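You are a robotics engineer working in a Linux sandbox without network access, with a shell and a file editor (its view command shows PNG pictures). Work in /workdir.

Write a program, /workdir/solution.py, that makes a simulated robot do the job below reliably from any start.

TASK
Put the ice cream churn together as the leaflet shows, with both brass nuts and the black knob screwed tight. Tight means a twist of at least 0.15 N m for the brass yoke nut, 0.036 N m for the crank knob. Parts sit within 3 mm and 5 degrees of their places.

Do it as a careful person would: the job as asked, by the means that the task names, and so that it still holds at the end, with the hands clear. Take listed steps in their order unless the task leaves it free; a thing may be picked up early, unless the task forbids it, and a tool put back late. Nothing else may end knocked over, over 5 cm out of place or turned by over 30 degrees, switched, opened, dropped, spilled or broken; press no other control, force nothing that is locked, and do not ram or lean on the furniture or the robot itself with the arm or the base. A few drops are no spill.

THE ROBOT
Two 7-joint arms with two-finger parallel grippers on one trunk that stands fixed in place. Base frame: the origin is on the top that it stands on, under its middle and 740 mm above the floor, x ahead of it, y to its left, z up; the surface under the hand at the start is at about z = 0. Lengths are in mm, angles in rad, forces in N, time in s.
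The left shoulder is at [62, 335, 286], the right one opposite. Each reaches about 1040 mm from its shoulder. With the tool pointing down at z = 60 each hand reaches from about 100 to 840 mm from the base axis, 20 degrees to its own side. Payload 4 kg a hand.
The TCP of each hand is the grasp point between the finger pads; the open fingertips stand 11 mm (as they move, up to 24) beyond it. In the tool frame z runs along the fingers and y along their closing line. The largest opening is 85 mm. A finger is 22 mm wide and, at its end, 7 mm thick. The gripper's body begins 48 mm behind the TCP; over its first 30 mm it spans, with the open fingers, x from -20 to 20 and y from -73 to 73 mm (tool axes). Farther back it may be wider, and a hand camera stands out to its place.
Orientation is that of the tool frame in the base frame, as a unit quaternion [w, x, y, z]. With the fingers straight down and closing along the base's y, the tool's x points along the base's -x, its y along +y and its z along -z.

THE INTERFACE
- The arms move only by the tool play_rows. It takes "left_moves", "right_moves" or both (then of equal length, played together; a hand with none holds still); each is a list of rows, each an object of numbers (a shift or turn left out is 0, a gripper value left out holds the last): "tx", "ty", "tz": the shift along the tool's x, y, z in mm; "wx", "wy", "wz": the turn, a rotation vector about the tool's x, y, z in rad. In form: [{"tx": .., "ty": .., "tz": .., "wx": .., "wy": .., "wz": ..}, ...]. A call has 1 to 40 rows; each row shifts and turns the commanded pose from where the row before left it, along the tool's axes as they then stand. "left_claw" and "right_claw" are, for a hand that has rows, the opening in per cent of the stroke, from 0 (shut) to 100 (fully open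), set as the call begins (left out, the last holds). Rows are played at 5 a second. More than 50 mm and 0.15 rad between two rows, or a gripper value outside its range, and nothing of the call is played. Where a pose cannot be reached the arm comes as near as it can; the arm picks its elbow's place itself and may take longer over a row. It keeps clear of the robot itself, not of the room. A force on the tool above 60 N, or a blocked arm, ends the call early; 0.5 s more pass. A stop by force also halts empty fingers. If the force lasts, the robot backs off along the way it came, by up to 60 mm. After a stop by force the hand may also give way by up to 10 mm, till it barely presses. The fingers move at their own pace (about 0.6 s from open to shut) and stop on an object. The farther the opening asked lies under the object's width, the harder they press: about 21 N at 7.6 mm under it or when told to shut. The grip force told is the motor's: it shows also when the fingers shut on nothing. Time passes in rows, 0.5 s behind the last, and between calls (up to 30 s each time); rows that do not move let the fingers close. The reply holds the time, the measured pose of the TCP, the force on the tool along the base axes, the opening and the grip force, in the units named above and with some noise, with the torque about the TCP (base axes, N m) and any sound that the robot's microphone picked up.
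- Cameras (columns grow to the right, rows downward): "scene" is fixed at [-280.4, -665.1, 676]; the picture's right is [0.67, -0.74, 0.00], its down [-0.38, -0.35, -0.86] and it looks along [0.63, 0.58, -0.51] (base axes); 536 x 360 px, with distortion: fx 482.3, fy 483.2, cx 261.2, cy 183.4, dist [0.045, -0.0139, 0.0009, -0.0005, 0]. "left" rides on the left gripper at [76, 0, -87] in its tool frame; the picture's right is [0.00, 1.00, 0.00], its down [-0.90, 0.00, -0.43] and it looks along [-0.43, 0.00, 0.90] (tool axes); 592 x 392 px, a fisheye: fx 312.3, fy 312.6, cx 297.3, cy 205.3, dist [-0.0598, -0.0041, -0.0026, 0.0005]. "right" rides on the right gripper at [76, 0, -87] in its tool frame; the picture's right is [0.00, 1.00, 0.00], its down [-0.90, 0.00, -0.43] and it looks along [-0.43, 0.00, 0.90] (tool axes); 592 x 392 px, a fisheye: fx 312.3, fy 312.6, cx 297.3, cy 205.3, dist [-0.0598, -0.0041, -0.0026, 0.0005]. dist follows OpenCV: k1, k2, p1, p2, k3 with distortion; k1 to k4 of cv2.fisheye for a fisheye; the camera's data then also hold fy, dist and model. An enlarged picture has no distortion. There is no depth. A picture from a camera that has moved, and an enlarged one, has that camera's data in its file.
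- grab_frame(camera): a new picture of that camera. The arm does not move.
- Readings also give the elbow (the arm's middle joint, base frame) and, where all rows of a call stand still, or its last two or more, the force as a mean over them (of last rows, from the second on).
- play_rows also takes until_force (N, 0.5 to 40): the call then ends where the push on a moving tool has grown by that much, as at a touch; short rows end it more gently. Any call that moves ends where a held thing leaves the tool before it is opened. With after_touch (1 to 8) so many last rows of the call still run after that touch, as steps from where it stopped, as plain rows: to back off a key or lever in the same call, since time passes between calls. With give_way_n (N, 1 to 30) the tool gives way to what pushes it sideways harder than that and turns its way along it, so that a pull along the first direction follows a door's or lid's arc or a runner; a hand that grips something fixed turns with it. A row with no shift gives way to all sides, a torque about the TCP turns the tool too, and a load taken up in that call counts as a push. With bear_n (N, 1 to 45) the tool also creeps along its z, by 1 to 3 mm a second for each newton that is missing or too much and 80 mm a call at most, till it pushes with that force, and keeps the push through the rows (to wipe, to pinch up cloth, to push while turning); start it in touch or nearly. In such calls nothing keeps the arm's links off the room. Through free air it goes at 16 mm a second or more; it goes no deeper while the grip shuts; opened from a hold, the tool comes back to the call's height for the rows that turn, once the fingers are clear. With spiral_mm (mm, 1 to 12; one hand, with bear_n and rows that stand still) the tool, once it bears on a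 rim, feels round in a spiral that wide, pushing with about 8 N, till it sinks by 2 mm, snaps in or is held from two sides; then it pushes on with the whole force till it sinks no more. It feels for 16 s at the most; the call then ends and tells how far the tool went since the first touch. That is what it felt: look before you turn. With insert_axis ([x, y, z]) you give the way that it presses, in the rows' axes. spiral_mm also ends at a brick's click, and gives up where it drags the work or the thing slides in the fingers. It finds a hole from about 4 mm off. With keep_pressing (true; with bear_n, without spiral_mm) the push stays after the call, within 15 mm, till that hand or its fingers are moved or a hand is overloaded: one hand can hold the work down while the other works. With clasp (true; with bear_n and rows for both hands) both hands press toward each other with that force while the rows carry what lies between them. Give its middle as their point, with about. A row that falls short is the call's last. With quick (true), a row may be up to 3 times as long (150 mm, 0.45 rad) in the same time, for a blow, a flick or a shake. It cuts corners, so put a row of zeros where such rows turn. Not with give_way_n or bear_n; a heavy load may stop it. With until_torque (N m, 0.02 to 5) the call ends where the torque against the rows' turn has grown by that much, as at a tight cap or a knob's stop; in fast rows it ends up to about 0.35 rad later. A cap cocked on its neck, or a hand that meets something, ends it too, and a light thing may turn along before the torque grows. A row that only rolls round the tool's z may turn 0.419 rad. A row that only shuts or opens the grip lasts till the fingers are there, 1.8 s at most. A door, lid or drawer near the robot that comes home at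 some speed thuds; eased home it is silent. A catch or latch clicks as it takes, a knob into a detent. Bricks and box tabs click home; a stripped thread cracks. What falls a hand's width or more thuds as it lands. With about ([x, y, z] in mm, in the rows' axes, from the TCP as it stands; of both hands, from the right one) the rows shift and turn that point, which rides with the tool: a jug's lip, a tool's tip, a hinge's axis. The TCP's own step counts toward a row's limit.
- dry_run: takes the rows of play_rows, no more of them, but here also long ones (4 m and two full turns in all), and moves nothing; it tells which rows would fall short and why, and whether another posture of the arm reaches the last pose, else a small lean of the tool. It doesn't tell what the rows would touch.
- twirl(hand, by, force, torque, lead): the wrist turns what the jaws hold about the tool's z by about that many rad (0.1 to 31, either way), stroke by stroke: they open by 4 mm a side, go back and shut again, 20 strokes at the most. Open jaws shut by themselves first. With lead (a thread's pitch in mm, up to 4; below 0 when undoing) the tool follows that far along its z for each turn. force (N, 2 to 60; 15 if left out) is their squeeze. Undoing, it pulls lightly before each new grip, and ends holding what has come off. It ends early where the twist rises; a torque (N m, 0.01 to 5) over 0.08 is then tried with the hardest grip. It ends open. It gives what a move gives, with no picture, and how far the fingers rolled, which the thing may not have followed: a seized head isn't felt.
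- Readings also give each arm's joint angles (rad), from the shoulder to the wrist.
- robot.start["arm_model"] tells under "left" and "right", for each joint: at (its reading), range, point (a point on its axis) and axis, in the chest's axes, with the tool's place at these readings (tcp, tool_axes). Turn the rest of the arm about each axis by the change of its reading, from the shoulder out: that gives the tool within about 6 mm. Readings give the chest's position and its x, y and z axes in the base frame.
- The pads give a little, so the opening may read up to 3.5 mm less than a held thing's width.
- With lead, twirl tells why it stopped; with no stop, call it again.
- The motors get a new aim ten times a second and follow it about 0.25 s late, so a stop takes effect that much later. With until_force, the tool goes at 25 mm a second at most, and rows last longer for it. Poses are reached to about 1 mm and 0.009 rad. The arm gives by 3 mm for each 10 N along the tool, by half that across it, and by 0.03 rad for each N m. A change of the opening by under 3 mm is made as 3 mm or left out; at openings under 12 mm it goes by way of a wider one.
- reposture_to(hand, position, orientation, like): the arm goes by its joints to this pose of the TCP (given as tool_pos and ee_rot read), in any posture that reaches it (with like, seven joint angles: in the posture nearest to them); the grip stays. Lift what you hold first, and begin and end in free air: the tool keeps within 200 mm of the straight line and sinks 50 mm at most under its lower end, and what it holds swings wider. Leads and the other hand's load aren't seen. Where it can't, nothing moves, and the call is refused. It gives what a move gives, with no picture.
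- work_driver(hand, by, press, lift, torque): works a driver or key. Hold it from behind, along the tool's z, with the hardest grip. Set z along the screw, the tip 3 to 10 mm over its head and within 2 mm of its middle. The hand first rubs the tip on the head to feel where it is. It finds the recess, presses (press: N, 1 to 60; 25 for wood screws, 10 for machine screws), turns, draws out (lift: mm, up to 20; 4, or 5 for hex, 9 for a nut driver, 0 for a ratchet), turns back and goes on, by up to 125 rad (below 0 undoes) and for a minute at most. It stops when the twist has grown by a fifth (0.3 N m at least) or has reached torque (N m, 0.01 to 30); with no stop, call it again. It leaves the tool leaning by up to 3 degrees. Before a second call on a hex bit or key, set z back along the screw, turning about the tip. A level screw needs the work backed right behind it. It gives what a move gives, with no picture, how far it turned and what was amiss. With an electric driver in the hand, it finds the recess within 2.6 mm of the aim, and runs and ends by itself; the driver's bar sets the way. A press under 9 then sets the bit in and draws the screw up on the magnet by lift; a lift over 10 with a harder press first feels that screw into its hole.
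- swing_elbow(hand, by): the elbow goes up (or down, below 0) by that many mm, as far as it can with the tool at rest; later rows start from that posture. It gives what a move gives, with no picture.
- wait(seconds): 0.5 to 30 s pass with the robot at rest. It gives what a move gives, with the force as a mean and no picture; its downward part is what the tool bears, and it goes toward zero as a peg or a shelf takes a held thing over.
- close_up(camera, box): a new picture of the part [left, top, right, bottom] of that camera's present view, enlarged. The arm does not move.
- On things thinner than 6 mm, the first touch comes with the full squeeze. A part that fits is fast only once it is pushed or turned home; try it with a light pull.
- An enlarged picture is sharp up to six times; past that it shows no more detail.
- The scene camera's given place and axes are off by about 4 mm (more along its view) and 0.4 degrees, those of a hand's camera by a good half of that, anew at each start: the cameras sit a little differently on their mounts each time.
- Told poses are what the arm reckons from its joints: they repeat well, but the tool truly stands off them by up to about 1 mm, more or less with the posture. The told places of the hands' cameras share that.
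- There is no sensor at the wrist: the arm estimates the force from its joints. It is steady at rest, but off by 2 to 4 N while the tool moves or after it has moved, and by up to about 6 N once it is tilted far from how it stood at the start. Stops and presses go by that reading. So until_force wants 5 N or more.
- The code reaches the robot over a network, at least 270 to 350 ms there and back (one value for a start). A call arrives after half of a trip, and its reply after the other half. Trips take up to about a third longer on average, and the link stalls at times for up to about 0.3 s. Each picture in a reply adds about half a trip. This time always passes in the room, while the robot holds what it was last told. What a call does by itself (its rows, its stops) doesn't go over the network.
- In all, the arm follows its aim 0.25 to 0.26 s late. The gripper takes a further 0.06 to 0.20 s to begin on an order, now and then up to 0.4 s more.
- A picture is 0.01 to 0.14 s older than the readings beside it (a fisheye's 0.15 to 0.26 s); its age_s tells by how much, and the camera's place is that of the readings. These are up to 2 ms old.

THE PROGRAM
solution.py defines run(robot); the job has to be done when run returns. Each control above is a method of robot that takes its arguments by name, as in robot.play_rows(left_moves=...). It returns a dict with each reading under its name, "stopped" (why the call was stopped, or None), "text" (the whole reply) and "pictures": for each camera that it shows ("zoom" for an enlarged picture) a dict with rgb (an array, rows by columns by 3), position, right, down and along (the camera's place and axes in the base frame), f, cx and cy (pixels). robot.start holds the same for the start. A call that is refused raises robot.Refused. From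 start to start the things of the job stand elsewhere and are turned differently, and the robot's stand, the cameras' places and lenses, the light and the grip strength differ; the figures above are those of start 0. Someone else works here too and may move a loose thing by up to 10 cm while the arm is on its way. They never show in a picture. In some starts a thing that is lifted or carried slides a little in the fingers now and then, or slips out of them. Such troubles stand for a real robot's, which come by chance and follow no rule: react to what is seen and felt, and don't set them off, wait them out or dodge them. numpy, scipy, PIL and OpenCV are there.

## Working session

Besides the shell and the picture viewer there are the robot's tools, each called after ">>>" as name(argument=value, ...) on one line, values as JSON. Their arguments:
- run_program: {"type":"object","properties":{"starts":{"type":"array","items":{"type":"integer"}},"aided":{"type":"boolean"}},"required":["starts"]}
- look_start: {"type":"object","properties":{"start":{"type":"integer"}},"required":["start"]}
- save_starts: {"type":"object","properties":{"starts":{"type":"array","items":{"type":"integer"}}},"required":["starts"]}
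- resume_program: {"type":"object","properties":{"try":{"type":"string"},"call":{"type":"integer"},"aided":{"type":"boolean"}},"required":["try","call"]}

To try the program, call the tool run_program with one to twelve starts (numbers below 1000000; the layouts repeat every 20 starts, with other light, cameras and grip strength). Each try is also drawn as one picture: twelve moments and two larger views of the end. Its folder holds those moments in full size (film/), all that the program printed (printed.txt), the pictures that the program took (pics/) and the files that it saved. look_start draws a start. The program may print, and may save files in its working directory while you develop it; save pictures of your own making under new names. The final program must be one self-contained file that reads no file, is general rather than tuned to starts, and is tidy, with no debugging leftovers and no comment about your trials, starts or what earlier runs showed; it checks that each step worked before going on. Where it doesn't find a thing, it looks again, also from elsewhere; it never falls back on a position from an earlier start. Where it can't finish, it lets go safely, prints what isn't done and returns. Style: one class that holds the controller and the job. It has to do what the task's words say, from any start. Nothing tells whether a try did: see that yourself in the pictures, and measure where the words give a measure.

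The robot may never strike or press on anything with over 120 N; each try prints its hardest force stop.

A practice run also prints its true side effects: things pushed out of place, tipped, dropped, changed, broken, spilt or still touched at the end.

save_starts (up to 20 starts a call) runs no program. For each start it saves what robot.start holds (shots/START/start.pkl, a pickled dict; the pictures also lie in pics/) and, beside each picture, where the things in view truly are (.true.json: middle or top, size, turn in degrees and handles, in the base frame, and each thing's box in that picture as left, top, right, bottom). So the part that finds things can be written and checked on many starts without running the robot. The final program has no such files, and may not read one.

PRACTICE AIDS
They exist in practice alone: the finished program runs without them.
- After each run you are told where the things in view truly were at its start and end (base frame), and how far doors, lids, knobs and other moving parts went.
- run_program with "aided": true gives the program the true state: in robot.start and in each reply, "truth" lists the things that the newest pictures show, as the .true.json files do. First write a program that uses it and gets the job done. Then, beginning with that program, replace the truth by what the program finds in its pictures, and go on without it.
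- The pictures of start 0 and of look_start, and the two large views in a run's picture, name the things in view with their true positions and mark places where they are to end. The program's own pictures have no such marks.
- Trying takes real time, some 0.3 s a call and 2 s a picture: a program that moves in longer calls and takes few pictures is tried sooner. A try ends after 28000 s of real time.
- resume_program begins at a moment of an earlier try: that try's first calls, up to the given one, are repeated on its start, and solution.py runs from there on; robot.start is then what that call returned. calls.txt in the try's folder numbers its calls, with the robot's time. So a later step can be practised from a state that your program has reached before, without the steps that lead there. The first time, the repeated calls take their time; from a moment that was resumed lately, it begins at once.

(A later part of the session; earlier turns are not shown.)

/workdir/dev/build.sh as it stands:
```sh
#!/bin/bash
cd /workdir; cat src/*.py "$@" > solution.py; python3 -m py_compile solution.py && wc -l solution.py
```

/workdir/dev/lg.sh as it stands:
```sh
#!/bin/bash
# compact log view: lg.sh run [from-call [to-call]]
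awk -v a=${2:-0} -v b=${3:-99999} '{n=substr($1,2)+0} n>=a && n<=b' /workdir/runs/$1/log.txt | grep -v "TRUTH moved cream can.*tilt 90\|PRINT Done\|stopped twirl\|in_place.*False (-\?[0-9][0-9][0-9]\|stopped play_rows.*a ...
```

>>> run_program(starts=[198,181,184,187,194,196], aided=true)

```text
start 198: the program ran to its end; ended at 2465 s after 1319 calls; force stops 0; side effects: ic crank on the floor; picture: runs/053_start198/film.png
truly, at the start (base frame, mm): ice cream pail middle [270.0, 62.0, 72.0], turned 76.0 degrees; cream can middle [457.0, 360.0, 63.0], turned -89.0 degrees; ice cream dasher middle [140.0, 261.0, 25.0], turned 90.0 degrees; can cover middle [359.0, 380.0, 21.0], turned -50.0 degrees; churn yoke middle [357.0, -235.0, 27.0], turned 0.0 degrees; ice cream crank middle [394.0, -145.0, 30.0], turned 0.0 degrees; brass yoke nut middle [345.0, 266.0, 18.0], turned 5.0 degrees; brass yoke nut middle [382.0, -101.0, 18.0], turned -97.0 degrees; crank knob middle [272.0, -154.0, 24.0], turned 11.0 degrees; left churn board middle [355.0, 295.0, 5.0], turned -90.0 degrees; churn leaflet middle [593.0, 91.0, 133.0], turned -90.0 degrees; right churn board middle [355.0, -175.0, 5.0], turned -90.0 degrees; small yellow t-shirt middle [483.0, 529.0, 38.0], its own corners (two of the hem, then the upper outer ends) [[483.0, 518.0, 27.0], [497.0, 536.0, 5.0], [424.0, 552.0, 5.0], [565.0, 570.0, 7.0]], the middle of its top edge [490.0, 591.0, 5.0], 18% lying open
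truly, at the end (base frame, mm): ice cream pail middle [270.0, 62.0, 72.0], turned 76.0 degrees; cream can middle [457.0, 360.0, 63.0], turned -89.0 degrees; ice cream dasher middle [140.0, 261.0, 25.0], turned 90.0 degrees; can cover middle [359.0, 380.0, 21.0], turned -50.0 degrees; churn yoke middle [357.0, -235.0, 27.0], turned 0.0 degrees; ice cream crank middle [625.0, -570.0, -728.0], turned -62.0 degrees; brass yoke nut middle [345.0, 266.0, 18.0], turned 5.0 degrees; brass yoke nut middle [382.0, -101.0, 18.0], turned -97.0 degrees; crank knob middle [272.0, -154.0, 24.0], turned 11.0 degrees; small yellow t-shirt middle [483.0, 529.0, 38.0], its own corners (two of the hem, then the upper outer ends) [[483.0, 518.0, 27.0], [497.0, 536.0, 5.0], [424.0, 552.0, 5.0], [565.0, 570.0, 7.0]], the middle of its top edge [490.0, 591.0, 5.0], 18% lying open; ironing basket middle [480.0, 537.0, 23.0], turned 0.0 degrees
Setback: the crank slipped out of the fingers.
Setback: the crank slipped out of the fingers.
Setback: the crank slipped out of the fingers.
Setback: the crank slipped out of the fingers.
Setback: the crank slipped out of the fingers.
Setback: the crank slipped out of the fingers.
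Setback: the crank slipped out of the fingers.
Setback: the crank is no longer where it was.
['crank PRE']
calls 1319 clock 2464.8 real 2520

start 181: the program ran to its end; ended at 2894 s after 1568 calls; force stops 0; side effects: ic dasher was dropped, not set down; ic can was dropped, not set down; ic nut1 was dropped, not set down; ic frame was dropped, not set down; ic lid was dropped, not set down; picture: runs/053_start181/film.png
truly, at the start (base frame, mm): ice cream pail middle [212.0, 7.0, 72.0], turned -161.0 degrees; cream can middle [310.0, 269.0, 63.0], turned 19.0 degrees; ice cream dasher middle [432.0, 188.0, 77.0], turned -85.0 degrees; can cover middle [169.0, 299.0, 21.0], turned -108.0 degrees; churn yoke middle [306.0, -290.0, 23.0], turned -178.0 degrees; ice cream crank middle [382.0, -194.0, 21.0], turned 88.0 degrees; brass yoke nut middle [242.0, 162.0, 18.0], turned 6.0 degrees; brass yoke nut middle [183.0, -134.0, 18.0], turned -19.0 degrees; crank knob middle [222.0, -224.0, 24.0], turned 79.0 degrees; churn leaflet middle [516.0, 10.0, 133.0], turned -90.0 degrees; right churn board middle [254.0, -222.0, 5.0], turned -91.0 degrees; left churn board middle [255.0, 245.0, 5.0], turned -90.0 degrees
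truly, at the end (base frame, mm): ice cream pail middle [212.0, 7.0, 72.0], turned -161.0 degrees; cream can middle [340.0, -33.0, 54.0], turned 90.0 degrees; ice cream dasher middle [299.0, 286.0, 92.0], turned 37.0 degrees; can cover middle [540.0, 327.0, 12.0], turned -74.0 degrees; churn yoke middle [421.0, -314.0, 23.0], turned -180.0 degrees; ice cream crank middle [220.0, -233.0, 30.0], turned -89.0 degrees; brass yoke nut middle [255.0, 176.0, 23.0], turned -51.0 degrees; brass yoke nut middle [501.0, -474.0, 9.0], turned 125.0 degrees; crank knob middle [539.0, -529.0, 15.0], turned 24.0 degrees; small yellow t-shirt middle [383.0, 479.0, 38.0], its own corners (two of the hem, then the upper outer ends) [[383.0, 468.0, 27.0], [397.0, 486.0, 5.0], [324.0, 502.0, 5.0], [465.0, 520.0, 7.0]], the middle of its top edge [390.0, 541.0, 5.0], 18% lying open; ironing basket middle [380.0, 487.0, 23.0], turned 0.0 degrees
Setback: the knob slipped out of the fingers.
Setback: the crank is no longer where it was.
Setback: the dasher slipped out of the fingers.
['cover ok', 'crank ok', 'can ok', 'knob ok', 'yoke ok', 'crank ok', 'dasher ok', 'first nut ok']
calls 1568 clock 2893.4 real 2376

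start 184: the program ran to its end; ended at 6084 s after 3350 calls; force stops 0; side effects: none; picture: runs/053_start184/film.png
truly, at the start (base frame, mm): ice cream pail middle [258.0, 95.0, 72.0], turned 166.0 degrees; cream can middle [386.0, 436.0, 63.0], turned -73.0 degrees; ice cream dasher middle [335.0, 260.0, 92.0], turned 38.0 degrees; can cover middle [245.0, 410.0, 21.0], turned 113.0 degrees; churn yoke middle [329.0, -223.0, 27.0], turned -176.0 degrees; ice cream crank middle [389.0, -56.0, 30.0], turned 0.0 degrees; brass yoke nut middle [224.0, 261.0, 18.0], turned -107.0 degrees; brass yoke nut middle [218.0, -84.0, 18.0], turned -35.0 degrees; crank knob middle [310.0, -53.0, 24.0], turned 107.0 degrees; churn leaflet middle [568.0, 183.0, 133.0], turned -90.0 degrees; right churn board middle [305.0, -125.0, 5.0], turned -90.0 degrees; left churn board middle [305.0, 345.0, 5.0], turned -90.0 degrees
truly, at the end (base frame, mm): ice cream pail middle [258.0, 95.0, 72.0], turned 166.0 degrees; cream can middle [386.0, 436.0, 63.0], turned -73.0 degrees; ice cream dasher middle [335.0, 260.0, 92.0], turned 38.0 degrees; can cover middle [379.0, -145.0, 21.0], turned 87.0 degrees; churn yoke middle [539.0, -304.0, 18.0], turned 180.0 degrees; ice cream crank middle [422.0, -384.0, 21.0], turned -60.0 degrees; brass yoke nut middle [224.0, 261.0, 18.0], turned -107.0 degrees; brass yoke nut middle [218.0, -84.0, 18.0], turned -35.0 degrees; crank knob middle [27.0, 650.0, 12.0], turned 39.0 degrees; small yellow t-shirt middle [433.0, 579.0, 38.0], its own corners (two of the hem, then the upper outer ends) [[433.0, 568.0, 27.0], [447.0, 586.0, 5.0], [374.0, 602.0, 5.0], [515.0, 620.0, 7.0]], the middle of its top edge [440.0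, 641.0, 5.0], 18% lying open; ironing basket middle [430.0, 587.0, 23.0], turned 0.0 degrees
Setback: the knob is not to be found.
Setback: no hand could get at the knob.
Setback: no hand could get at the knob.
Setback: no hand could get at the knob.
Setback: the knob is not to be found.
Setback: the knob is not to be found.
Setback: the knob is not to be found.
Setback: the knob is not to be found.
Setback: the knob is not to be found.
Setback: the knob is not to be found.
Setback: the knob is not to be found.
Setback: the knob is not to be found.
['crank ok', 'yoke ok', 'cover ok', 'knob FAIL']
calls 3350 clock 6083.6 real 4445

start 187: the program ran to its end; ended at 6375 s after 3172 calls; force stops 0; side effects: none; picture: runs/053_start187/film.png
truly, at the start (base frame, mm): ice cream pail middle [366.0, 52.0, 72.0], turned -178.0 degrees; cream can middle [409.0, 376.0, 63.0], turned -153.0 degrees; ice cream dasher middle [380.0, 252.0, 92.0], turned 144.0 degrees; can cover middle [232.0, 357.0, 17.0], turned -23.0 degrees; churn yoke middle [401.0, -272.0, 23.0], turned 160.0 degrees; ice cream crank middle [464.0, -150.0, 30.0], turned 168.0 degrees; brass yoke nut middle [268.0, 237.0, 18.0], turned 159.0 degrees; brass yoke nut middle [376.0, -182.0, 18.0], turned -131.0 degrees; crank knob middle [313.0, -91.0, 24.0], turned -6.0 degrees; right churn board middle [355.0, -175.0, 5.0], turned -90.0 degrees; left churn board middle [357.0, 299.0, 5.0], turned -96.0 degrees; churn leaflet middle [615.0, 60.0, 133.0], turned -90.0 degrees; small yellow t-shirt middle [483.0, 530.0, 38.0], its own corners (two of the hem, then the upper outer ends) [[483.0, 518.0, 27.0], [497.0, 536.0, 5.0], [424.0, 552.0, 5.0], [565.0, 570.0, 7.0]],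 the middle of its top edge [490.0, 591.0, 5.0], 18% lying open; ironing basket middle [480.0, 537.0, 23.0], turned 0.0 degrees
truly, at the end (base frame, mm): ice cream pail middle [366.0, 52.0, 72.0], turned -178.0 degrees; cream can middle [396.0, 410.0, 61.0], turned -125.0 degrees; ice cream dasher middle [180.0, 90.0, 83.0], turned 90.0 degrees; can cover middle [232.0, 357.0, 17.0], turned -23.0 degrees; churn yoke middle [421.0, -349.0, 18.0], turned 156.0 degrees; ice cream crank middle [57.0, -374.0, 12.0], turned -153.0 degrees; brass yoke nut middle [268.0, 237.0, 18.0], turned 159.0 degrees; brass yoke nut middle [376.0, -182.0, 18.0], turned -131.0 degrees; crank knob middle [379.0, 252.0, 24.0], turned -83.0 degrees; small yellow t-shirt middle [483.0, 530.0, 38.0], its own corners (two of the hem, then the upper outer ends) [[483.0, 518.0, 27.0], [497.0, 536.0, 5.0], [424.0, 552.0, 5.0], [565.0, 571.0, 7.0]], the middle of its top edge [490.0, 591.0, 5.0], 18% lying open; ironing basket middle [480.0, 537.0, 23.0], turned 0.0 degrees
Setback: the dasher slipped out of the fingers.
Setback: the crank slipped out of the fingers.
Setback: the right hand met something on its way.
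Setback: the crank is not to be found.
Setback: no hand could get at the crank.
Setback: the crank is no longer where it was.
Setback: the crank is no longer where it was.
Setback: the crank is no longer where it was.
Setback: the crank is not to be found.
['crank ok', 'dasher ok', 'knob ok', 'dasher ok', 'yoke ok', 'crank FAIL']
calls 3172 clock 6374.7 real 6709

start 194: the program ran to its end; ended at 2690 s after 1385 calls; force stops 0; side effects: none; picture: runs/053_start194/film.png
truly, at the start (base frame, mm): ice cream pail middle [173.0, 163.0, 72.0], turned -97.0 degrees; cream can middle [355.0, 476.0, 63.0], turned -74.0 degrees; ice cream dasher middle [320.0, 382.0, 92.0], turned 91.0 degrees; can cover middle [240.0, 415.0, 21.0], turned 86.0 degrees; churn yoke middle [340.0, -187.0, 18.0], turned -132.0 degrees; ice cream crank middle [292.0, -39.0, 30.0], turned -1.0 degrees; brass yoke nut middle [178.0, 335.0, 18.0], turned 107.0 degrees; brass yoke nut middle [275.0, 15.0, 18.0], turned -74.0 degrees; crank knob middle [165.0, -39.0, 24.0], turned 101.0 degrees; churn leaflet middle [512.0, 203.0, 133.0], turned -90.0 degrees; right churn board middle [253.0, -68.0, 5.0], turned -91.0 degrees; small yellow t-shirt middle [383.0, 629.0, 38.0], its own corners (two of the hem, then the upper outer ends) [[383.0, 618.0, 27.0], [397.0, 636.0, 5.0], [324.0, 652.0, 5.0], [465.0, 670.0, 7.0]], the middle of its top edge [390.0, 691.0, 5.0], 18% lying open; ironing basket middle [380.0, 637.0, 23.0], turned 0.0 degrees; left churn board middle [255.0, 395.0, 5.0], turned -90.0 degrees
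truly, at the end (base frame, mm): ice cream pail middle [173.0, 163.0, 72.0], turned -97.0 degrees; cream can middle [355.0, 476.0, 63.0], turned -74.0 degrees; ice cream dasher middle [300.0, -75.0, 92.0], turned -30.0 degrees; can cover middle [540.0, -197.0, 12.0], turned 94.0 degrees; churn yoke middle [340.0, -187.0, 18.0], turned -132.0 degrees; ice cream crank middle [341.0, 124.0, 21.0], turned -150.0 degrees; brass yoke nut middle [178.0, 335.0, 18.0], turned 107.0 degrees; brass yoke nut middle [274.0, 14.0, 18.0], turned -73.0 degrees; crank knob middle [540.0, -317.0, 15.0], turned 61.0 degrees; small yellow t-shirt middle [383.0, 629.0, 38.0], its own corners (two of the hem, then the upper outer ends) [[383.0, 618.0, 27.0], [397.0, 636.0, 5.0], [324.0, 652.0, 5.0], [465.0, 670.0, 7.0]], the middle of its top edge [390.0, 691.0, 5.0], 18% lying open; ironing basket middle [380.0, 637.0, 23.0], turned 0.0 degrees
Setback: the crank is no longer where it was.
Setback: no hand could get at the crank.
['cover ok', 'crank ok', 'dasher ok', 'knob ok', 'crank ok']
calls 1385 clock 2689.7 real 2432

start 196: the program ran to its end; ended at 2969 s after 1637 calls; force stops 0; side effects: ic dasher was dropped, not set down; ic frame was dropped, not set down; ic lid was dropped, not set down; ic can was dropped, not set down; picture: runs/053_start196/film.png
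truly, at the start (base frame, mm): ice cream pail middle [273.0, 63.0, 72.0], turned -95.0 degrees; cream can middle [408.0, 340.0, 63.0], turned -79.0 degrees; ice cream dasher middle [398.0, 244.0, 92.0], turned -64.0 degrees; can cover middle [265.0, 326.0, 21.0], turned -126.0 degrees; churn yoke middle [388.0, -275.0, 23.0], turned 102.0 degrees; ice cream crank middle [415.0, -33.0, 12.0], turned 170.0 degrees; brass yoke nut middle [250.0, 222.0, 18.0], turned 23.0 degrees; brass yoke nut middle [223.0, -90.0, 18.0], turned -50.0 degrees; crank knob middle [226.0, -190.0, 24.0], turned -137.0 degrees; churn leaflet middle [569.0, 45.0, 133.0], turned -91.0 degrees; right churn board middle [305.0, -175.0, 5.0], turned -90.0 degrees; left churn board middle [315.0, 303.0, 5.0], turned -82.0 degrees
truly, at the end (base frame, mm): ice cream pail middle [273.0, 63.0, 72.0], turned -95.0 degrees; cream can middle [300.0, 303.0, 63.0], turned -75.0 degrees; ice cream dasher middle [320.0, -129.0, 28.0], turned -92.0 degrees; can cover middle [541.0, 344.0, 12.0], turned -73.0 degrees; churn yoke middle [540.0, -337.0, 18.0], turned 30.0 degrees; ice cream crank middle [261.0, -217.0, 30.0], turned 90.0 degrees; brass yoke nut middle [250.0, 222.0, 18.0], turned 23.0 degrees; brass yoke nut middle [222.0, -89.0, 18.0], turned -50.0 degrees; crank knob middle [380.0, -218.0, 24.0], turned -112.0 degrees; small yellow t-shirt middle [433.0, 529.0, 38.0], its own corners (two of the hem, then the upper outer ends) [[433.0, 518.0, 27.0], [447.0, 536.0, 5.0], [374.0, 552.0, 5.0], [515.0, 570.0, 7.0]], the middle of its top edge [440.0, 591.0, 5.0], 18% lying open; ironing basket middle [430.0, 537.0, 23.0], turned 0.0 degrees
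['crank ok', 'cover ok', 'can ok', 'crank ok', 'yoke ok', 'knob ok', 'crank ok', 'dasher ok']
calls 1637 clock 2968.8 real 2427
```

```bash
cd /workdir; cp tmp/clean_v10.py solution.py; dev/lg.sh 053_start198 100 | grep -v "search\|still_there\|survey\|take_stock\|dry \|reposture\|wound" | head -150
```

```text
[112 176s] STEP 2 _grip ('crank',)
[112 176s] locate crank
[130 232s]  measure -> crank (368.1,-144.6,9.0 l0.0 h-0) 0.62 err[1.5 0.4 0. ] t0 y0.0
[130 232s] pick crank
[134 246s]  reach right (424.2,-144.7,82.4 l180.0 h-84) pitch 0 direct False open 36 w 20 [ 0.9  0.6  0.6  2.  -0.5  0.7 -1.4]
[139 252s] pick -> False w 20.4 ag 0.68
[139 252s] set_down
[144 269s]  reach right (448.7,-377.7,63.4 l180.0 h-84) [ 0.3  0.6  0.6  2.  -0.6  0.7 -0.8]
[146 270s]  look_in_hand -> change 5.9 score 0.66 first 0.39 (395.3,-376.5,20.9 l4.4 h-0) err[ 1.1 -0.2  0.8] t4 y0.0 w 20.4
[149 276s]  let_go crank (392.6,-377.8,1.7 l0.4 h-0) F [1.1, -0.3, 2.5]
[151 278s] locate crank
[170 308s]  measure -> crank (393.2,-377.4,0.0 l0.1 h-0) 0.60 err[ 0.6 -0.5  0. ] t0 y0.0
[170 308s] pick crank
[174 324s]  reach right (393.2,-377.5,59.8 l179.9 h-0) pitch 0 direct False open 40 w 23.6 [ 0.1  0.5  0.4  2.2 -0.4  0.5  0.5]
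[179 330s] pick -> False w 24.1 ag 0.61
[179 330s] set_down
[184 345s]  reach right (472.6,-377.7,50.2 l180.0 h-0) [ 0.2  0.6  0.4  2.  -0.4  0.6  0.5]
[186 346s]  look_in_hand -> change 0.7 score 0.59 first 0.57 (472.6,-378.5,25.7 l0.2 h-0) err[0.9 0.4 0.8] t1 y0.0 w 24.1
[189 352s]  let_go crank (472.6,-377.7,0.3 l0.2 h0) F [2.7, -0.5, 2.3]
[191 355s] locate crank
[210 383s]  measure -> crank (472.1,-377.4,0.3 l1.7 h1) 0.60 err[ 0.5 -0.5  0.3] t0 y1.0
[210 383s] pick crank
[214 397s]  reach right (528.2,-378.4,73.7 l178.3 h-90) pitch 0 direct False open 36 w 20 [ 0.3  0.8  0.7  1.8 -0.7  0.9 -0.9]
[219 403s] pick -> False w 20.4 ag 0.68
[219 403s] set_down
[221 407s]  LOAD tilt (473.3,-378.0,222.8 l0.7 h1) [665.0, -393.0, 42.0] 115
[221 407s]  stopped play_rows stopped in row 9 (right hand): the held thing left the tool; 
[221 407s]  SOUND ['heard: thud']
[222 408s]  LOAD tilt (473.3,-378.0,222.7 l0.7 h1) [637.0, -450.0, 12.0] 85
[222 408s]  !! set_down the crank slipped out of the fingers
[222 408s] PRINT Setback: the crank slipped out of the fingers.
[222 408s] locate crank
[285 487s]   TUMBLE crank (405.6,-133.6,18.6 l100.0 h-173) 0.29 err[-256.3  292.6    4.7] t85 y89.0 55s
[306 555s]  measure -> crank (476.7,-153.3,13.1 l90.1 h95) 0.27 err[-183.6  322.2   -0.3] t85 y89.0
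[306 555s]   TUMBLE crank (359.8,-75.1,16.2 l86.8 h180) 0.42 err[-304.5  354.     6.9] t85 y89.0 33s
[324 614s]  measure -> crank (471.3,-226.9,24.0 l91.6 h89) 0.32 err[-186.2  250.8    9.6] t85 y89.0
[324 614s]   TUMBLE crank (466.0,-147.9,10.8 l87.7 h90) 0.45 err[-150.1  329.6    0.3] t85 y89.0 38s
[387 728s]   TUMBLE crank (616.2,-477.4,14.5 l87.7 h89) 0.79 err[ 0.8 -0.6  0.8] t85 y89.0 59s
[409 794s]  measure -> crank (615.8,-477.0,12.1 l88.5 h88) 0.50 err[ 0.6 -0.3 -0.6] t85 y89.0
[409 794s] pick crank
[413 810s]  reach right (655.7,-422.1,61.2 l166.5 h-2) pitch 75 direct False open 36 w 20 [ 0.   1.1  0.5  0.8 -0.4  1.5  0.3]
[418 817s] pick -> False w 20.4 ag 0.53
[418 817s] set_down
[423 834s]  reach right (557.0,-351.3,60.2 l117.0 h-57) [ 1.3  1.4  1.1  2.  -0.2  0.3 -1.5]
[425 836s]  look_in_hand -> change 2.7 score 0.66 first 0.65 (515.0,-386.8,25.6 l8.7 h28) err[0.7 0.6 0.1] t9 y28.0 w 20.4
[428 842s]  let_go crank (513.4,-387.4,2.2 l11.9 h30) F [2.7, -2.5, 4.1]
[429 843s]  TRUTH moved ice cream crank [539.0, -378.0, 23.0] -> [536.0, -373.0, 21.0] tilt 0
[430 844s] locate crank
[449 874s]  measure -> crank (514.1,-387.7,0.0 l0.1 h31) 0.44 err[ 1.6 -0.5  0. ] t0 y31.0
[449 874s] pick crank
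[453 889s]  reach right (536.4,-374.2,61.1 l179.9 h-149) pitch -90 direct False open 27 w 10.8 [ 0.5  1.   1.1  1.7 -1.   1.1 -1.7]
[458 895s] pick -> False w 11.9 ag 0.67
[458 895s] set_down
[460 897s]  LOAD tilt (512.4,-387.0,93.3 l0.3 h31) [562.0, -395.0, 12.0] 85
[460 897s]  stopped play_rows stopped in row 4 (right hand): the held thing left the tool; 
[461 899s]  LOAD tilt (512.5,-387.1,93.3 l0.4 h31) [562.0, -395.0, 12.0] 85
[461 899s]  !! set_down the crank slipped out of the fingers
[461 899s] PRINT Setback: the crank slipped out of the fingers.
[461 899s] clear_hands
[466 909s] locate crank
[530 990s]   TUMBLE crank (534.2,-379.9,8.5 l80.0 h7) 0.76 err[ 2.1 -2.  -1.9] t85 y7.0 45s
[551 1050s]  measure -> crank (533.0,-377.7,12.3 l84.1 h7) 0.61 err[0.9 0.1 0.1] t85 y7.0
[551 1050s] pick crank
[555 1065s]  reach right (595.0,-418.1,59.7 l155.9 h-82) pitch 60 direct False open 36 w 20 [-0.3  0.9  0.1  1.3 -0.5  1.2 -0.8]
[560 1072s] pick -> False w 20.7 ag 0.77
[560 1072s] set_down
[565 1089s]  reach right (555.2,-348.9,60.7 l120.0 h-55) [ 0.9  1.   0.5  2.   1.4  0.6 -2.9]
[567 1090s]  look_in_hand -> change 2.0 score 0.69 first 0.69 (517.4,-392.6,26.4 l0.3 h31) err[0.1 1.4 0.2] t1 y30.0 w 20.7
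[570 1096s]  let_go crank (516.3,-390.3,1.1 l0.3 h30) F [2.4, -1.8, 4.8]
[572 1099s] locate crank
[591 1128s]  measure -> crank (517.1,-390.5,0.0 l0.0 h30) 0.55 err[0.9 0.  0. ] t0 y29.0
[591 1128s] pick crank
[595 1143s]  reach right (517.1,-390.5,59.8 l180.0 h-150) pitch 0 direct False open 40 w 23.6 [ 0.1  0.7  0.3  1.8 -0.3  0.7 -2.2]
[600 1150s] pick -> False w 24.1 ag 0.64
[600 1150s] set_down
[603 1156s]  LOAD tilt (396.3,-431.5,222.0 l0.3 h30) [415.0, -471.0, 35.0] 115
[603 1156s]  stopped play_rows stopped in row 6 (right hand): the held thing left the tool; 
[603 1156s]  SOUND ['heard: thud']
[604 1157s]  LOAD tilt (396.4,-431.4,221.9 l0.2 h30) [379.0, -502.0, 12.0] 85
[604 1157s]  !! set_down the crank slipped out of the fingers
[604 1157s] PRINT Setback: the crank slipped out of the fingers.
[604 1157s] locate crank
[667 1238s]   TUMBLE crank (349.9,-517.3,9.6 l77.2 h61) 0.70 err[ 2.3 -1.1 -0.4] t85 y60.0 53s
[689 1306s]  measure -> crank (348.0,-515.1,13.4 l84.3 h60) 0.63 err[0.9 0.2 0.6] t85 y60.0
[689 1306s] pick crank
[693 1321s]  reach right (418.0,-490.6,59.6 l155.7 h-30) pitch 60 direct False open 36 w 20 [-0.4  0.8  0.   1.6 -0.   1.2 -0.1]
[698 1328s] pick -> False w 20.4 ag 0.72
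[698 1328s] set_down
[703 1344s]  reach right (446.9,-400.5,60.7 l120.0 h-84) [ 0.7  1.   0.2  2.   1.   1.  -2.8]
[705 1346s]  look_in_hand -> change 0.9 score 0.71 first 0.71 (392.9,-417.2,24.9 l0.8 h1) err[ 1.3  0.8 -0.1] t1 y0.0 w 20.4
[708 1352s]  let_go crank (393.0,-417.5,0.2 l0.2 h0) F [3.9, 1.2, 2.5]
[710 1354s] locate crank
[731 1388s]  measure -> crank (393.6,-417.9,0.4 l1.7 h-1) 0.64 err[0.9 0.5 0.4] t0 y0.0
[731 1388s] pick crank
[735 1401s]  reach right (449.6,-416.3,73.8 l178.3 h-89) pitch 0 direct False open 36 w 20 [-0.3  0.6 -0.1  2.   0.1  0.6 -1.5]
[740 1408s] pick -> False w 20.4 ag 0.61
[740 1408s] set_down
[745 1424s]  reach right (528.7,-377.3,63.4 l180.0 h-89) [-0.2  0.7 -0.1  1.7  0.1  0.7 -1.6]
[747 1425s]  look_in_hand -> change 2.1 score 0.67 first 0.66 (472.4,-377.8,24.1 l2.0 h1) err[ 0.7 -0.   0.3] t2 y1.0 w 20.4
[750 1431s]  let_go crank (472.9,-376.7,0.5 l0.1 h-0) F [1.8, -1.3, 0.2]
[752 1434s] locate crank
[771 1464s]  measure -> crank (473.4,-376.8,0.0 l0.0 h-0) 0.59 err[1.8 0.  0. ] t0 y0.0
[771 1464s] pick crank
[775 1479s]  reach right (499.4,-377.0,61.1 l180.0 h180) pitch -90 direct False open 27 w 10.8 [ 0.1  0.7  0.3  1.9 -0.3  0.7 -2.8]
[780 1486s] pick -> False w 11.9 ag 0.67
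[780 1486s] set_down
[782 1489s]  stopped play_rows stopped in row 6 (right hand): the held thing left the tool; 
[782 1489s]  SOUND ['heard: thud']
[783 1490s]  !! set_down the crank slipped out of the fingers
[783 1490s] PRINT Setback: the crank slipped out of the fingers.
[783 1490s] clear_hands
[787 1498s] locate crank
[872 1628s]  measure -> crank (435.1,-396.6,0.0 l0.0 h-30) 0.59 err[ 0.9 -0.1  0. ] t0 y-30.0
[872 1628s] pick crank
[876 1642s]  reach right (435.1,-396.5,59.8 l180.0 h-30) pitch 0 direct False open 40 w 23.6 [-0.2  0.6 -0.1  2.1  0.1  0.5 -0.4]
[881 1649s] pick -> False w 24.1 ag 0.69
[881 1649s] set_down
[886 1664s]  reach right (516.3,-363.5,50.2 l180.0 h-30) [-0.1  0.7 -0.1  1.8  0.1  0.7 -0.5]
[888 1665s]  look_in_hand -> change 1.1 score 0.63 first 0.62 (516.1,-363.0,26.3 l0.6 h-31) err[0.7 0.  0.3] t1 y-31.0 w 24.1
[891 1671s]  let_go crank (516.5,-363.6,0.6 l0.2 h-30) F [1.1, 2.8, 2.6]
[893 1673s] locate crank
[912 1701s]  measure -> crank (516.7,-363.6,0.0 l0.0 h-29) 0.58 err[1.6 0.  0. ] t0 y-30.0
[912 1701s] pick crank
[916 1715s]  reach right (565.6,-391.0,73.4 l180.0 h-116) pitch 0 direct False open 36 w 20 [ 0.   0.7  0.2  1.6 -0.2  0.8 -1.7]
[921 1722s] pick -> False w 20.4 ag 0.65
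[921 1722s] set_down
[926 1737s]  reach right (444.9,-431.5,63.4 l180.0 h-117) [-0.1  0.6  0.2  2.  -0.2  0.6 -1.6]
[928 1738s]  look_in_hand -> change 1.4 score 0.70 first 0.70 (396.3,-402.7,26.1 l0.8 h-30) err[ 1.1  0.5 -0.2] t1 y-30.0 w 20.4
[931 1744s]  let_go crank (396.5,-403.8,-0.2 l0.3 h-30) F [2.8, 1.2, 2.2]
[933 1746s] locate crank
[954 1780s]  measure -> crank (397.1,-403.8,0.2 l1.0 h-30) 0.68 err[1.6 0.1 0.2] t0 y-30.0
[954 1780s] pick crank
[958 1795s]  reach right (419.1,-417.8,61.3 l179.0 h-30) pitch 90 direct False open 27 w 10.8 [-0.4  0.6 -0.2  2.1  0.2  0.5 -0.4]
[963 1801s] pick -> False w 11.9 ag 0.61
[963 1801s] set_down
[968 1816s]  reach right (498.8,-376.5,51.5 l180.0 h-30) [-0.3  0.7 -0.2  1.9  0.2  0.6 -0.6]
[970 1817s]  look_in_hand -> change 0.7 score 0.65 first 0.64 (476.3,-362.3,25.4 l0.3 h-30) err[1.1 0.1 0.3] t0 y-30.0 w 11.9
[973 1823s]  let_go crank (476.7,-363.2,0.7 l0.3 h-30) F [0.8, 2.3, 3.0]
[975 1826s] locate crank
[994 1854s]  measure -> crank (477.0,-363.7,0.0 l0.0 h-30) 0.59 err[1.6 0.5 0. ] t0 y-30.0
[994 1854s] pick crank
[998 1869s]  reach right (477.0,-363.7,59.8 l180.0 h-30) pitch 0 direct False open 40 w 23.6 [-0.2  0.6 -0.2  1.9  0.2  0.6 -0.7]
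[1003 1875s] pick -> False w 24.1 ag 0.66
[1003 1875s] set_down
[1005 1878s]  LOAD tilt (476.2,-364.0,130.0 l0.7 h-30) [464.0, -365.0, 12.0] 85
[1005 1878s]  stopped play_rows stopped in row 6 (right hand): the held thing left the tool; 
[1006 1879s]  LOAD tilt (476.1,-364.1,130.0 l0.7 h-30) [464.0, -365.0, 12.0] 85
[1006 1879s]  !! set_down the crank slipped out of the fingers
[1006 1879s] PRINT Setback: the crank slipped out of the fingers.
[1006 1879s] locate crank
```

```bash
cd /workdir; dev/build.sh; cmp solution.py tmp/clean_v10.py && echo same; awk 'length>120' solution.py | wc -l; grep -n "open(\|truth\|pickle\|import" solution.py; python3 -m pyflakes solution.py 2>&1 | head; sed -n 365,374p solution.py
```

```text
2025 solution.py
same
0
6:import heapq
7:from functools import cache
8:from itertools import product
9:from types import SimpleNamespace as Record
11:import cv2
12:import numpy as np
13:from scipy.ndimage import maximum_filter
14:from scipy.spatial import ConvexHull, cKDTree
15:from scipy.spatial.transform import Rotation
python3.13: No module named pyflakes
def thing(body, period, rests=((0, 0),), grips=(), steady=0, colour=None, pivot=None):
    """period: the turn after which it looks the same, 0 if round. rests: its tilts and rolls on the table.
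    grips: where the fingers may hold it. steady: the tilt from which it falls back upright. Angles in degrees.
    pivot: the point about which, turned over, it looks most as before, if that is not its middle."""
    poses = []
    for (tilt, roll), ground in product(rests, (0, BOARD_TOP) if grips else (0,)):
        poses.append(resting(body, turn(Y * tilt * DEG) @ turn(Z * roll * DEG), ground))
    return Record(body=body, period=period * DEG, rests=poses, grips=grips, steady=steady * DEG, colour=colour,
                  pivot=body.centre if pivot is None else pivot, pose=None, ruled_out=[], dead_ends=[], taken=[])
```

>>> run_program(starts=[199,200,201,202,203,218])

```text
start 199: the program ran to its end; ended at 2359 s after 1165 calls; force stops 0; side effects: none; picture: runs/054_start199/film.png
truly, at the start (base frame, mm): ice cream pail middle [300.0, 68.0, 72.0], turned -95.0 degrees; cream can middle [438.0, 378.0, 63.0], turned 100.0 degrees; ice cream dasher middle [415.0, 245.0, 92.0], turned -90.0 degrees; can cover middle [230.0, 226.0, 18.0], turned -8.0 degrees; churn yoke middle [394.0, -259.0, 23.0], turned -47.0 degrees; ice cream crank middle [414.0, -120.0, 30.0], turned -138.0 degrees; brass yoke nut middle [329.0, 278.0, 18.0], turned -126.0 degrees; brass yoke nut middle [312.0, -83.0, 18.0], turned -37.0 degrees; crank knob middle [267.0, -163.0, 24.0], turned -172.0 degrees; left churn board middle [355.0, 295.0, 5.0], turned -90.0 degrees; churn leaflet middle [610.0, 53.0, 133.0], turned -88.0 degrees; right churn board middle [355.0, -175.0, 5.0], turned -90.0 degrees; small yellow t-shirt middle [483.0, 530.0, 38.0], its own corners (two of the hem, then the upper outer ends) [[483.0, 518.0, 27.0], [497.0, 536.0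, 5.0], [424.0, 552.0, 5.0], [565.0, 570.0, 7.0]], the middle of its top edge [490.0, 591.0, 5.0], 18% lying open
truly, at the end (base frame, mm): ice cream pail middle [300.0, 69.0, 72.0], turned -94.0 degrees; cream can middle [301.0, 68.0, 68.0], turned 92.0 degrees; ice cream dasher middle [301.0, 69.0, 102.0], turned -12.0 degrees; can cover middle [300.0, 68.0, 128.0], turned -13.0 degrees; churn yoke middle [300.0, 69.0, 142.0], turned -94.0 degrees; ice cream crank middle [328.0, 67.0, 180.0], turned -4.0 degrees; brass yoke nut middle [307.0, 156.0, 138.0], turned -169.0 degrees; brass yoke nut middle [293.0, -19.0, 138.0], turned -50.0 degrees; crank knob middle [301.0, 69.0, 186.0], turned 61.0 degrees; small yellow t-shirt middle [483.0, 530.0, 38.0], its own corners (two of the hem, then the upper outer ends) [[483.0, 518.0, 27.0], [497.0, 536.0, 5.0], [424.0, 552.0, 5.0], [565.0, 570.0, 7.0]], the middle of its top edge [490.0, 591.0, 5.0], 18% lying open; ironing basket middle [480.0, 537.0, 23.0], turned 0.0 degrees
Done: find the parts.
Setback: the can slipped out of the fingers.
Done: mount the can.
Done: mount the dasher.
Done: mount the cover.
Done: mount the yoke.
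Done: tighten the first nut.
Done: tighten the second nut.
Done: tighten the first nut.
Done: mount the crank.
Setback: the turning was cut short: the grip shut on nothing.
Done: tighten the knob.
Done: set the crank across the yoke.
The churn is put together.

start 200: the program ran to its end; ended at 2382 s after 1129 calls; force stops 0; side effects: none; picture: runs/054_start200/film.png
truly, at the start (base frame, mm): ice cream pail middle [293.0, -42.0, 72.0], turned 21.0 degrees; cream can middle [333.0, 259.0, 63.0], turned 179.0 degrees; ice cream dasher middle [355.0, 164.0, 92.0], turned -110.0 degrees; can cover middle [249.0, 254.0, 21.0], turned -36.0 degrees; churn yoke middle [396.0, -364.0, 23.0], turned 142.0 degrees; ice cream crank middle [446.0, -227.0, 12.0], turned -88.0 degrees; brass yoke nut middle [252.0, 160.0, 18.0], turned 9.0 degrees; brass yoke nut middle [250.0, -184.0, 18.0], turned 35.0 degrees; crank knob middle [237.0, -264.0, 24.0], turned -94.0 degrees; churn leaflet middle [565.0, -40.0, 133.0], turned -90.0 degrees; right churn board middle [296.0, -279.0, 5.0], turned -94.0 degrees; left churn board middle [311.0, 203.0, 5.0], turned -91.0 degrees
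truly, at the end (base frame, mm): ice cream pail middle [293.0, -42.0, 72.0], turned 21.0 degrees; cream can middle [293.0, -42.0, 68.0], turned -175.0 degrees; ice cream dasher middle [294.0, -43.0, 102.0], turned -167.0 degrees; can cover middle [293.0, -43.0, 128.0], turned -33.0 degrees; churn yoke middle [293.0, -43.0, 142.0], turned -159.0 degrees; ice cream crank middle [303.0, -68.0, 180.0], turned -70.0 degrees; brass yoke nut middle [376.0, -11.0, 138.0], turned 36.0 degrees; brass yoke nut middle [211.0, -73.0, 138.0], turned -80.0 degrees; crank knob middle [294.0, -43.0, 186.0], turned 30.0 degrees; small yellow t-shirt middle [433.0, 429.0, 38.0], its own corners (two of the hem, then the upper outer ends) [[433.0, 418.0, 27.0], [447.0, 436.0, 5.0], [374.0, 452.0, 5.0], [515.0, 470.0, 7.0]], the middle of its top edge [440.0, 491.0, 5.0], 18% lying open; ironing basket middle [430.0, 437.0, 23.0], turned 0.0 degrees
Done: find the parts.
Done: mount the can.
Done: mount the dasher.
Done: mount the cover.
Done: mount the yoke.
Done: tighten the first nut.
Done: tighten the second nut.
Done: tighten the first nut.
Done: mount the crank.
Setback: the knob is no longer where it was.
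Done: tighten the knob.
Done: set the crank across the yoke.
The churn is put together.

start 201: the program ran to its end; ended at 2282 s after 1053 calls; force stops 0; side effects: none; picture: runs/054_start201/film.png
truly, at the start (base frame, mm): ice cream pail middle [212.0, 7.0, 72.0], turned -161.0 degrees; cream can middle [310.0, 269.0, 63.0], turned 19.0 degrees; ice cream dasher middle [432.0, 188.0, 77.0], turned -85.0 degrees; can cover middle [169.0, 299.0, 21.0], turned -108.0 degrees; churn yoke middle [306.0, -290.0, 23.0], turned -178.0 degrees; ice cream crank middle [382.0, -194.0, 21.0], turned 88.0 degrees; brass yoke nut middle [242.0, 162.0, 18.0], turned 6.0 degrees; brass yoke nut middle [183.0, -134.0, 18.0], turned -19.0 degrees; crank knob middle [222.0, -224.0, 24.0], turned 79.0 degrees; churn leaflet middle [516.0, 10.0, 133.0], turned -90.0 degrees; right churn board middle [254.0, -222.0, 5.0], turned -91.0 degrees; left churn board middle [255.0, 245.0, 5.0], turned -90.0 degrees
truly, at the end (base frame, mm): ice cream pail middle [212.0, 6.0, 72.0], turned -161.0 degrees; cream can middle [212.0, 6.0, 68.0], turned 15.0 degrees; ice cream dasher middle [212.0, 5.0, 102.0], turned 11.0 degrees; can cover middle [212.0, 6.0, 128.0], turned -104.0 degrees; churn yoke middle [212.0, 6.0, 142.0], turned -161.0 degrees; ice cream crank middle [204.0, 31.0, 180.0], turned 108.0 degrees; brass yoke nut middle [295.0, 34.0, 138.0], turned 8.0 degrees; brass yoke nut middle [128.0, -21.0, 138.0], turned -119.0 degrees; crank knob middle [212.0, 5.0, 186.0], turned -99.0 degrees; small yellow t-shirt middle [383.0, 479.0, 38.0], its own corners (two of the hem, then the upper outer ends) [[383.0, 468.0, 27.0], [397.0, 486.0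, 5.0], [324.0, 502.0, 5.0], [465.0, 520.0, 7.0]], the middle of its top edge [390.0, 541.0, 5.0], 18% lying open; ironing basket middle [380.0, 487.0, 23.0], turned 0.0 degrees
Done: find the parts.
Done: mount the can.
Done: mount the dasher.
Done: mount the cover.
Done: mount the yoke.
Done: tighten the first nut.
Done: tighten the second nut.
Done: tighten the first nut.
Done: mount the crank.
Done: tighten the knob.
Done: set the crank across the yoke.
The churn is put together.

start 202: the program ran to its end; ended at 2334 s after 1024 calls; force stops 0; side effects: none; picture: runs/054_start202/film.png
truly, at the start (base frame, mm): ice cream pail middle [248.0, 109.0, 72.0], turned -30.0 degrees; cream can middle [352.0, 421.0, 63.0], turned -28.0 degrees; ice cream dasher middle [315.0, 295.0, 92.0], turned -90.0 degrees; can cover middle [218.0, 405.0, 21.0], turned -80.0 degrees; churn yoke middle [304.0, -191.0, 27.0], turned 173.0 degrees; ice cream crank middle [316.0, -91.0, 30.0], turned -18.0 degrees; brass yoke nut middle [172.0, 300.0, 18.0], turned -83.0 degrees; brass yoke nut middle [240.0, -102.0, 18.0], turned -4.0 degrees; crank knob middle [163.0, -124.0, 24.0], turned 28.0 degrees; churn leaflet middle [489.0, 96.0, 133.0], turned -90.0 degrees; small yellow t-shirt middle [383.0, 580.0, 38.0], its own corners (two of the hem, then the upper outer ends) [[383.0, 568.0, 27.0], [397.0, 586.0, 5.0], [324.0, 602.0, 5.0], [465.0, 620.0, 7.0]], the middle of its top edge [390.0, 641.0, 5.0], 18% lying open; right churn board middle [255.0, -125.0, 5.0], turned -90.0 degrees; ironing basket middle [380.0, 587.0, 23.0], turned 0.0 degrees; left churn board middle [255.0, 345.0, 5.0], turned -90.0 degrees
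truly, at the end (base frame, mm): ice cream pail middle [248.0, 109.0, 72.0], turned -31.0 degrees; cream can middle [249.0, 110.0, 68.0], turned -35.0 degrees; ice cream dasher middle [248.0, 110.0, 102.0], turned -38.0 degrees; can cover middle [248.0, 109.0, 128.0], turned -79.0 degrees; churn yoke middle [249.0, 109.0, 142.0], turned 150.0 degrees; ice cream crank middle [262.0, 134.0, 180.0], turned 59.0 degrees; brass yoke nut middle [172.0, 154.0, 138.0], turned -105.0 degrees; brass yoke nut middle [324.0, 65.0, 138.0], turned 51.0 degrees; crank knob middle [248.0, 110.0, 186.0], turned -176.0 degrees; small yellow t-shirt middle [383.0, 580.0, 38.0], its own corners (two of the hem, then the upper outer ends) [[383.0, 568.0, 27.0], [397.0, 586.0, 5.0], [324.0, 602.0, 5.0], [465.0, 620.0, 7.0]], the middle of its top edge [390.0, 641.0, 5.0], 18% lying open; ironing basket middle [380.0, 587.0, 23.0], turned 0.0 degrees
Done: find the parts.
Done: mount the can.
Done: mount the dasher.
Done: mount the cover.
Done: mount the yoke.
Done: tighten the first nut.
Done: tighten the second nut.
Done: tighten the first nut.
Done: mount the crank.
Done: tighten the knob.
Done: set the crank across the yoke.
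The churn is put together.

start 203: the program ran to its end; ended at 2704 s after 1200 calls; force stops 0; side effects: none; picture: runs/054_start203/film.png
truly, at the start (base frame, mm): ice cream pail middle [322.0, 132.0, 72.0], turned 12.0 degrees; cream can middle [536.0, 450.0, 29.0], turned 96.0 degrees; ice cream dasher middle [396.0, 314.0, 92.0], turned -124.0 degrees; can cover middle [250.0, 402.0, 21.0], turned -130.0 degrees; churn yoke middle [345.0, -176.0, 27.0], turned 2.0 degrees; ice cream crank middle [402.0, -15.0, 30.0], turned 9.0 degrees; brass yoke nut middle [268.0, 256.0, 18.0], turned -139.0 degrees; brass yoke nut middle [291.0, -47.0, 18.0], turned -111.0 degrees; crank knob middle [280.0, -108.0, 24.0], turned -88.0 degrees; churn leaflet middle [599.0, 134.0, 133.0], turned -89.0 degrees; left churn board middle [355.0, 345.0, 5.0], turned -90.0 degrees; right churn board middle [340.0, -116.0, 5.0], turned -88.0 degrees; small yellow t-shirt middle [483.0, 579.0, 38.0], its own corners (two of the hem, then the upper outer ends) [[483.0, 568.0, 27.0], [497.0, 586.0, 5.0], [424.0, 602.0, 5.0], [565.0, 620.0, 7.0]], the middle of its top edge [490.0, 641.0, 5.0], 18% lying open; ironing basket middle [480.0, 587.0, 23.0], turned 0.0 degrees
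truly, at the end (base frame, mm): ice cream pail middle [322.0, 132.0, 72.0], turned 12.0 degrees; cream can middle [323.0, 132.0, 68.0], turned 173.0 degrees; ice cream dasher middle [322.0, 134.0, 102.0], turned 2.0 degrees; can cover middle [323.0, 133.0, 128.0], turned -121.0 degrees; churn yoke middle [323.0, 133.0, 142.0], turned 12.0 degrees; ice cream crank middle [317.0, 160.0, 180.0], turned 101.0 degrees; brass yoke nut middle [408.0, 151.0, 138.0], turned 145.0 degrees; brass yoke nut middle [236.0, 114.0, 138.0], turned 141.0 degrees; crank knob middle [322.0, 134.0, 186.0], turned 175.0 degrees; small yellow t-shirt middle [483.0, 580.0, 38.0], its own corners (two of the hem, then the upper outer ends) [[484.0, 568.0, 27.0], [497.0, 586.0, 5.0], [424.0, 602.0, 5.0], [565.0, 620.0, 7.0]], the middle of its top edge [490.0, 641.0, 5.0], 18% lying open; ironing basket middle [480.0, 587.0, 23.0], turned 0.0 degrees
Done: find the parts.
Setback: the can is no longer where it was.
Done: mount the can.
Done: mount the dasher.
Done: mount the cover.
Done: mount the yoke.
Done: tighten the first nut.
Done: tighten the second nut.
Done: tighten the first nut.
Done: mount the crank.
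Done: tighten the knob.
Done: set the crank across the yoke.
The churn is put together.

start 218: the program ran to its end; ended at 2398 s after 1129 calls; force stops 0; side effects: none; picture: runs/054_start218/film.png
truly, at the start (base frame, mm): ice cream pail middle [270.0, 62.0, 72.0], turned 76.0 degrees; cream can middle [457.0, 360.0, 63.0], turned -89.0 degrees; ice cream dasher middle [140.0, 261.0, 25.0], turned 90.0 degrees; can cover middle [359.0, 380.0, 21.0], turned -50.0 degrees; churn yoke middle [357.0, -235.0, 27.0], turned 0.0 degrees; ice cream crank middle [394.0, -145.0, 30.0], turned 0.0 degrees; brass yoke nut middle [345.0, 266.0, 18.0], turned 5.0 degrees; brass yoke nut middle [382.0, -101.0, 18.0], turned -97.0 degrees; crank knob middle [272.0, -154.0, 24.0], turned 11.0 degrees; small yellow t-shirt middle [483.0, 530.0, 38.0], its own corners (two of the hem, then the upper outer ends) [[483.0, 518.0, 27.0], [497.0, 536.0, 5.0], [424.0, 552.0, 5.0], [565.0, 570.0, 7.0]], the middle of its top edge [490.0, 591.0, 5.0], 18% lying open; churn leaflet middle [593.0, 91.0, 133.0], turned -90.0 degrees; left churn board middle [355.0, 295.0, 5.0], turned -90.0 degrees; ironing basket middle [480.0, 537.0, 23.0], turned 0.0 degrees; right churn board middle [355.0, -175.0, 5.0], turned -90.0 degrees
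truly, at the end (base frame, mm): ice cream pail middle [270.0, 62.0, 72.0], turned 76.0 degrees; cream can middle [269.0, 62.0, 68.0], turned -88.0 degrees; ice cream dasher middle [269.0, 64.0, 102.0], turned -112.0 degrees; can cover middle [269.0, 63.0, 128.0], turned -49.0 degrees; churn yoke middle [270.0, 63.0, 142.0], turned 76.0 degrees; ice cream crank middle [243.0, 70.0, 180.0], turned 166.0 degrees; brass yoke nut middle [292.0, 147.0, 138.0], turned -43.0 degrees; brass yoke nut middle [248.0, -23.0, 138.0], turned -143.0 degrees; crank knob middle [269.0, 64.0, 186.0], turned -100.0 degrees; small yellow t-shirt middle [483.0, 530.0, 38.0], its own corners (two of the hem, then the upper outer ends) [[483.0, 518.0, 27.0], [497.0, 536.0, 5.0], [424.0, 552.0, 5.0], [565.0, 570.0, 7.0]], the middle of its top edge [490.0, 591.0, 5.0], 18% lying open; ironing basket middle [480.0, 537.0, 23.0], turned 0.0 degrees
Done: find the parts.
Done: mount the can.
Done: mount the dasher.
Done: mount the cover.
Done: mount the yoke.
Done: tighten the first nut.
Setback: the second nut is no longer where it was.
Done: tighten the second nut.
Done: tighten the first nut.
Done: mount the crank.
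Done: tighten the knob.
Done: set the crank across the yoke.
The churn is put together.
```

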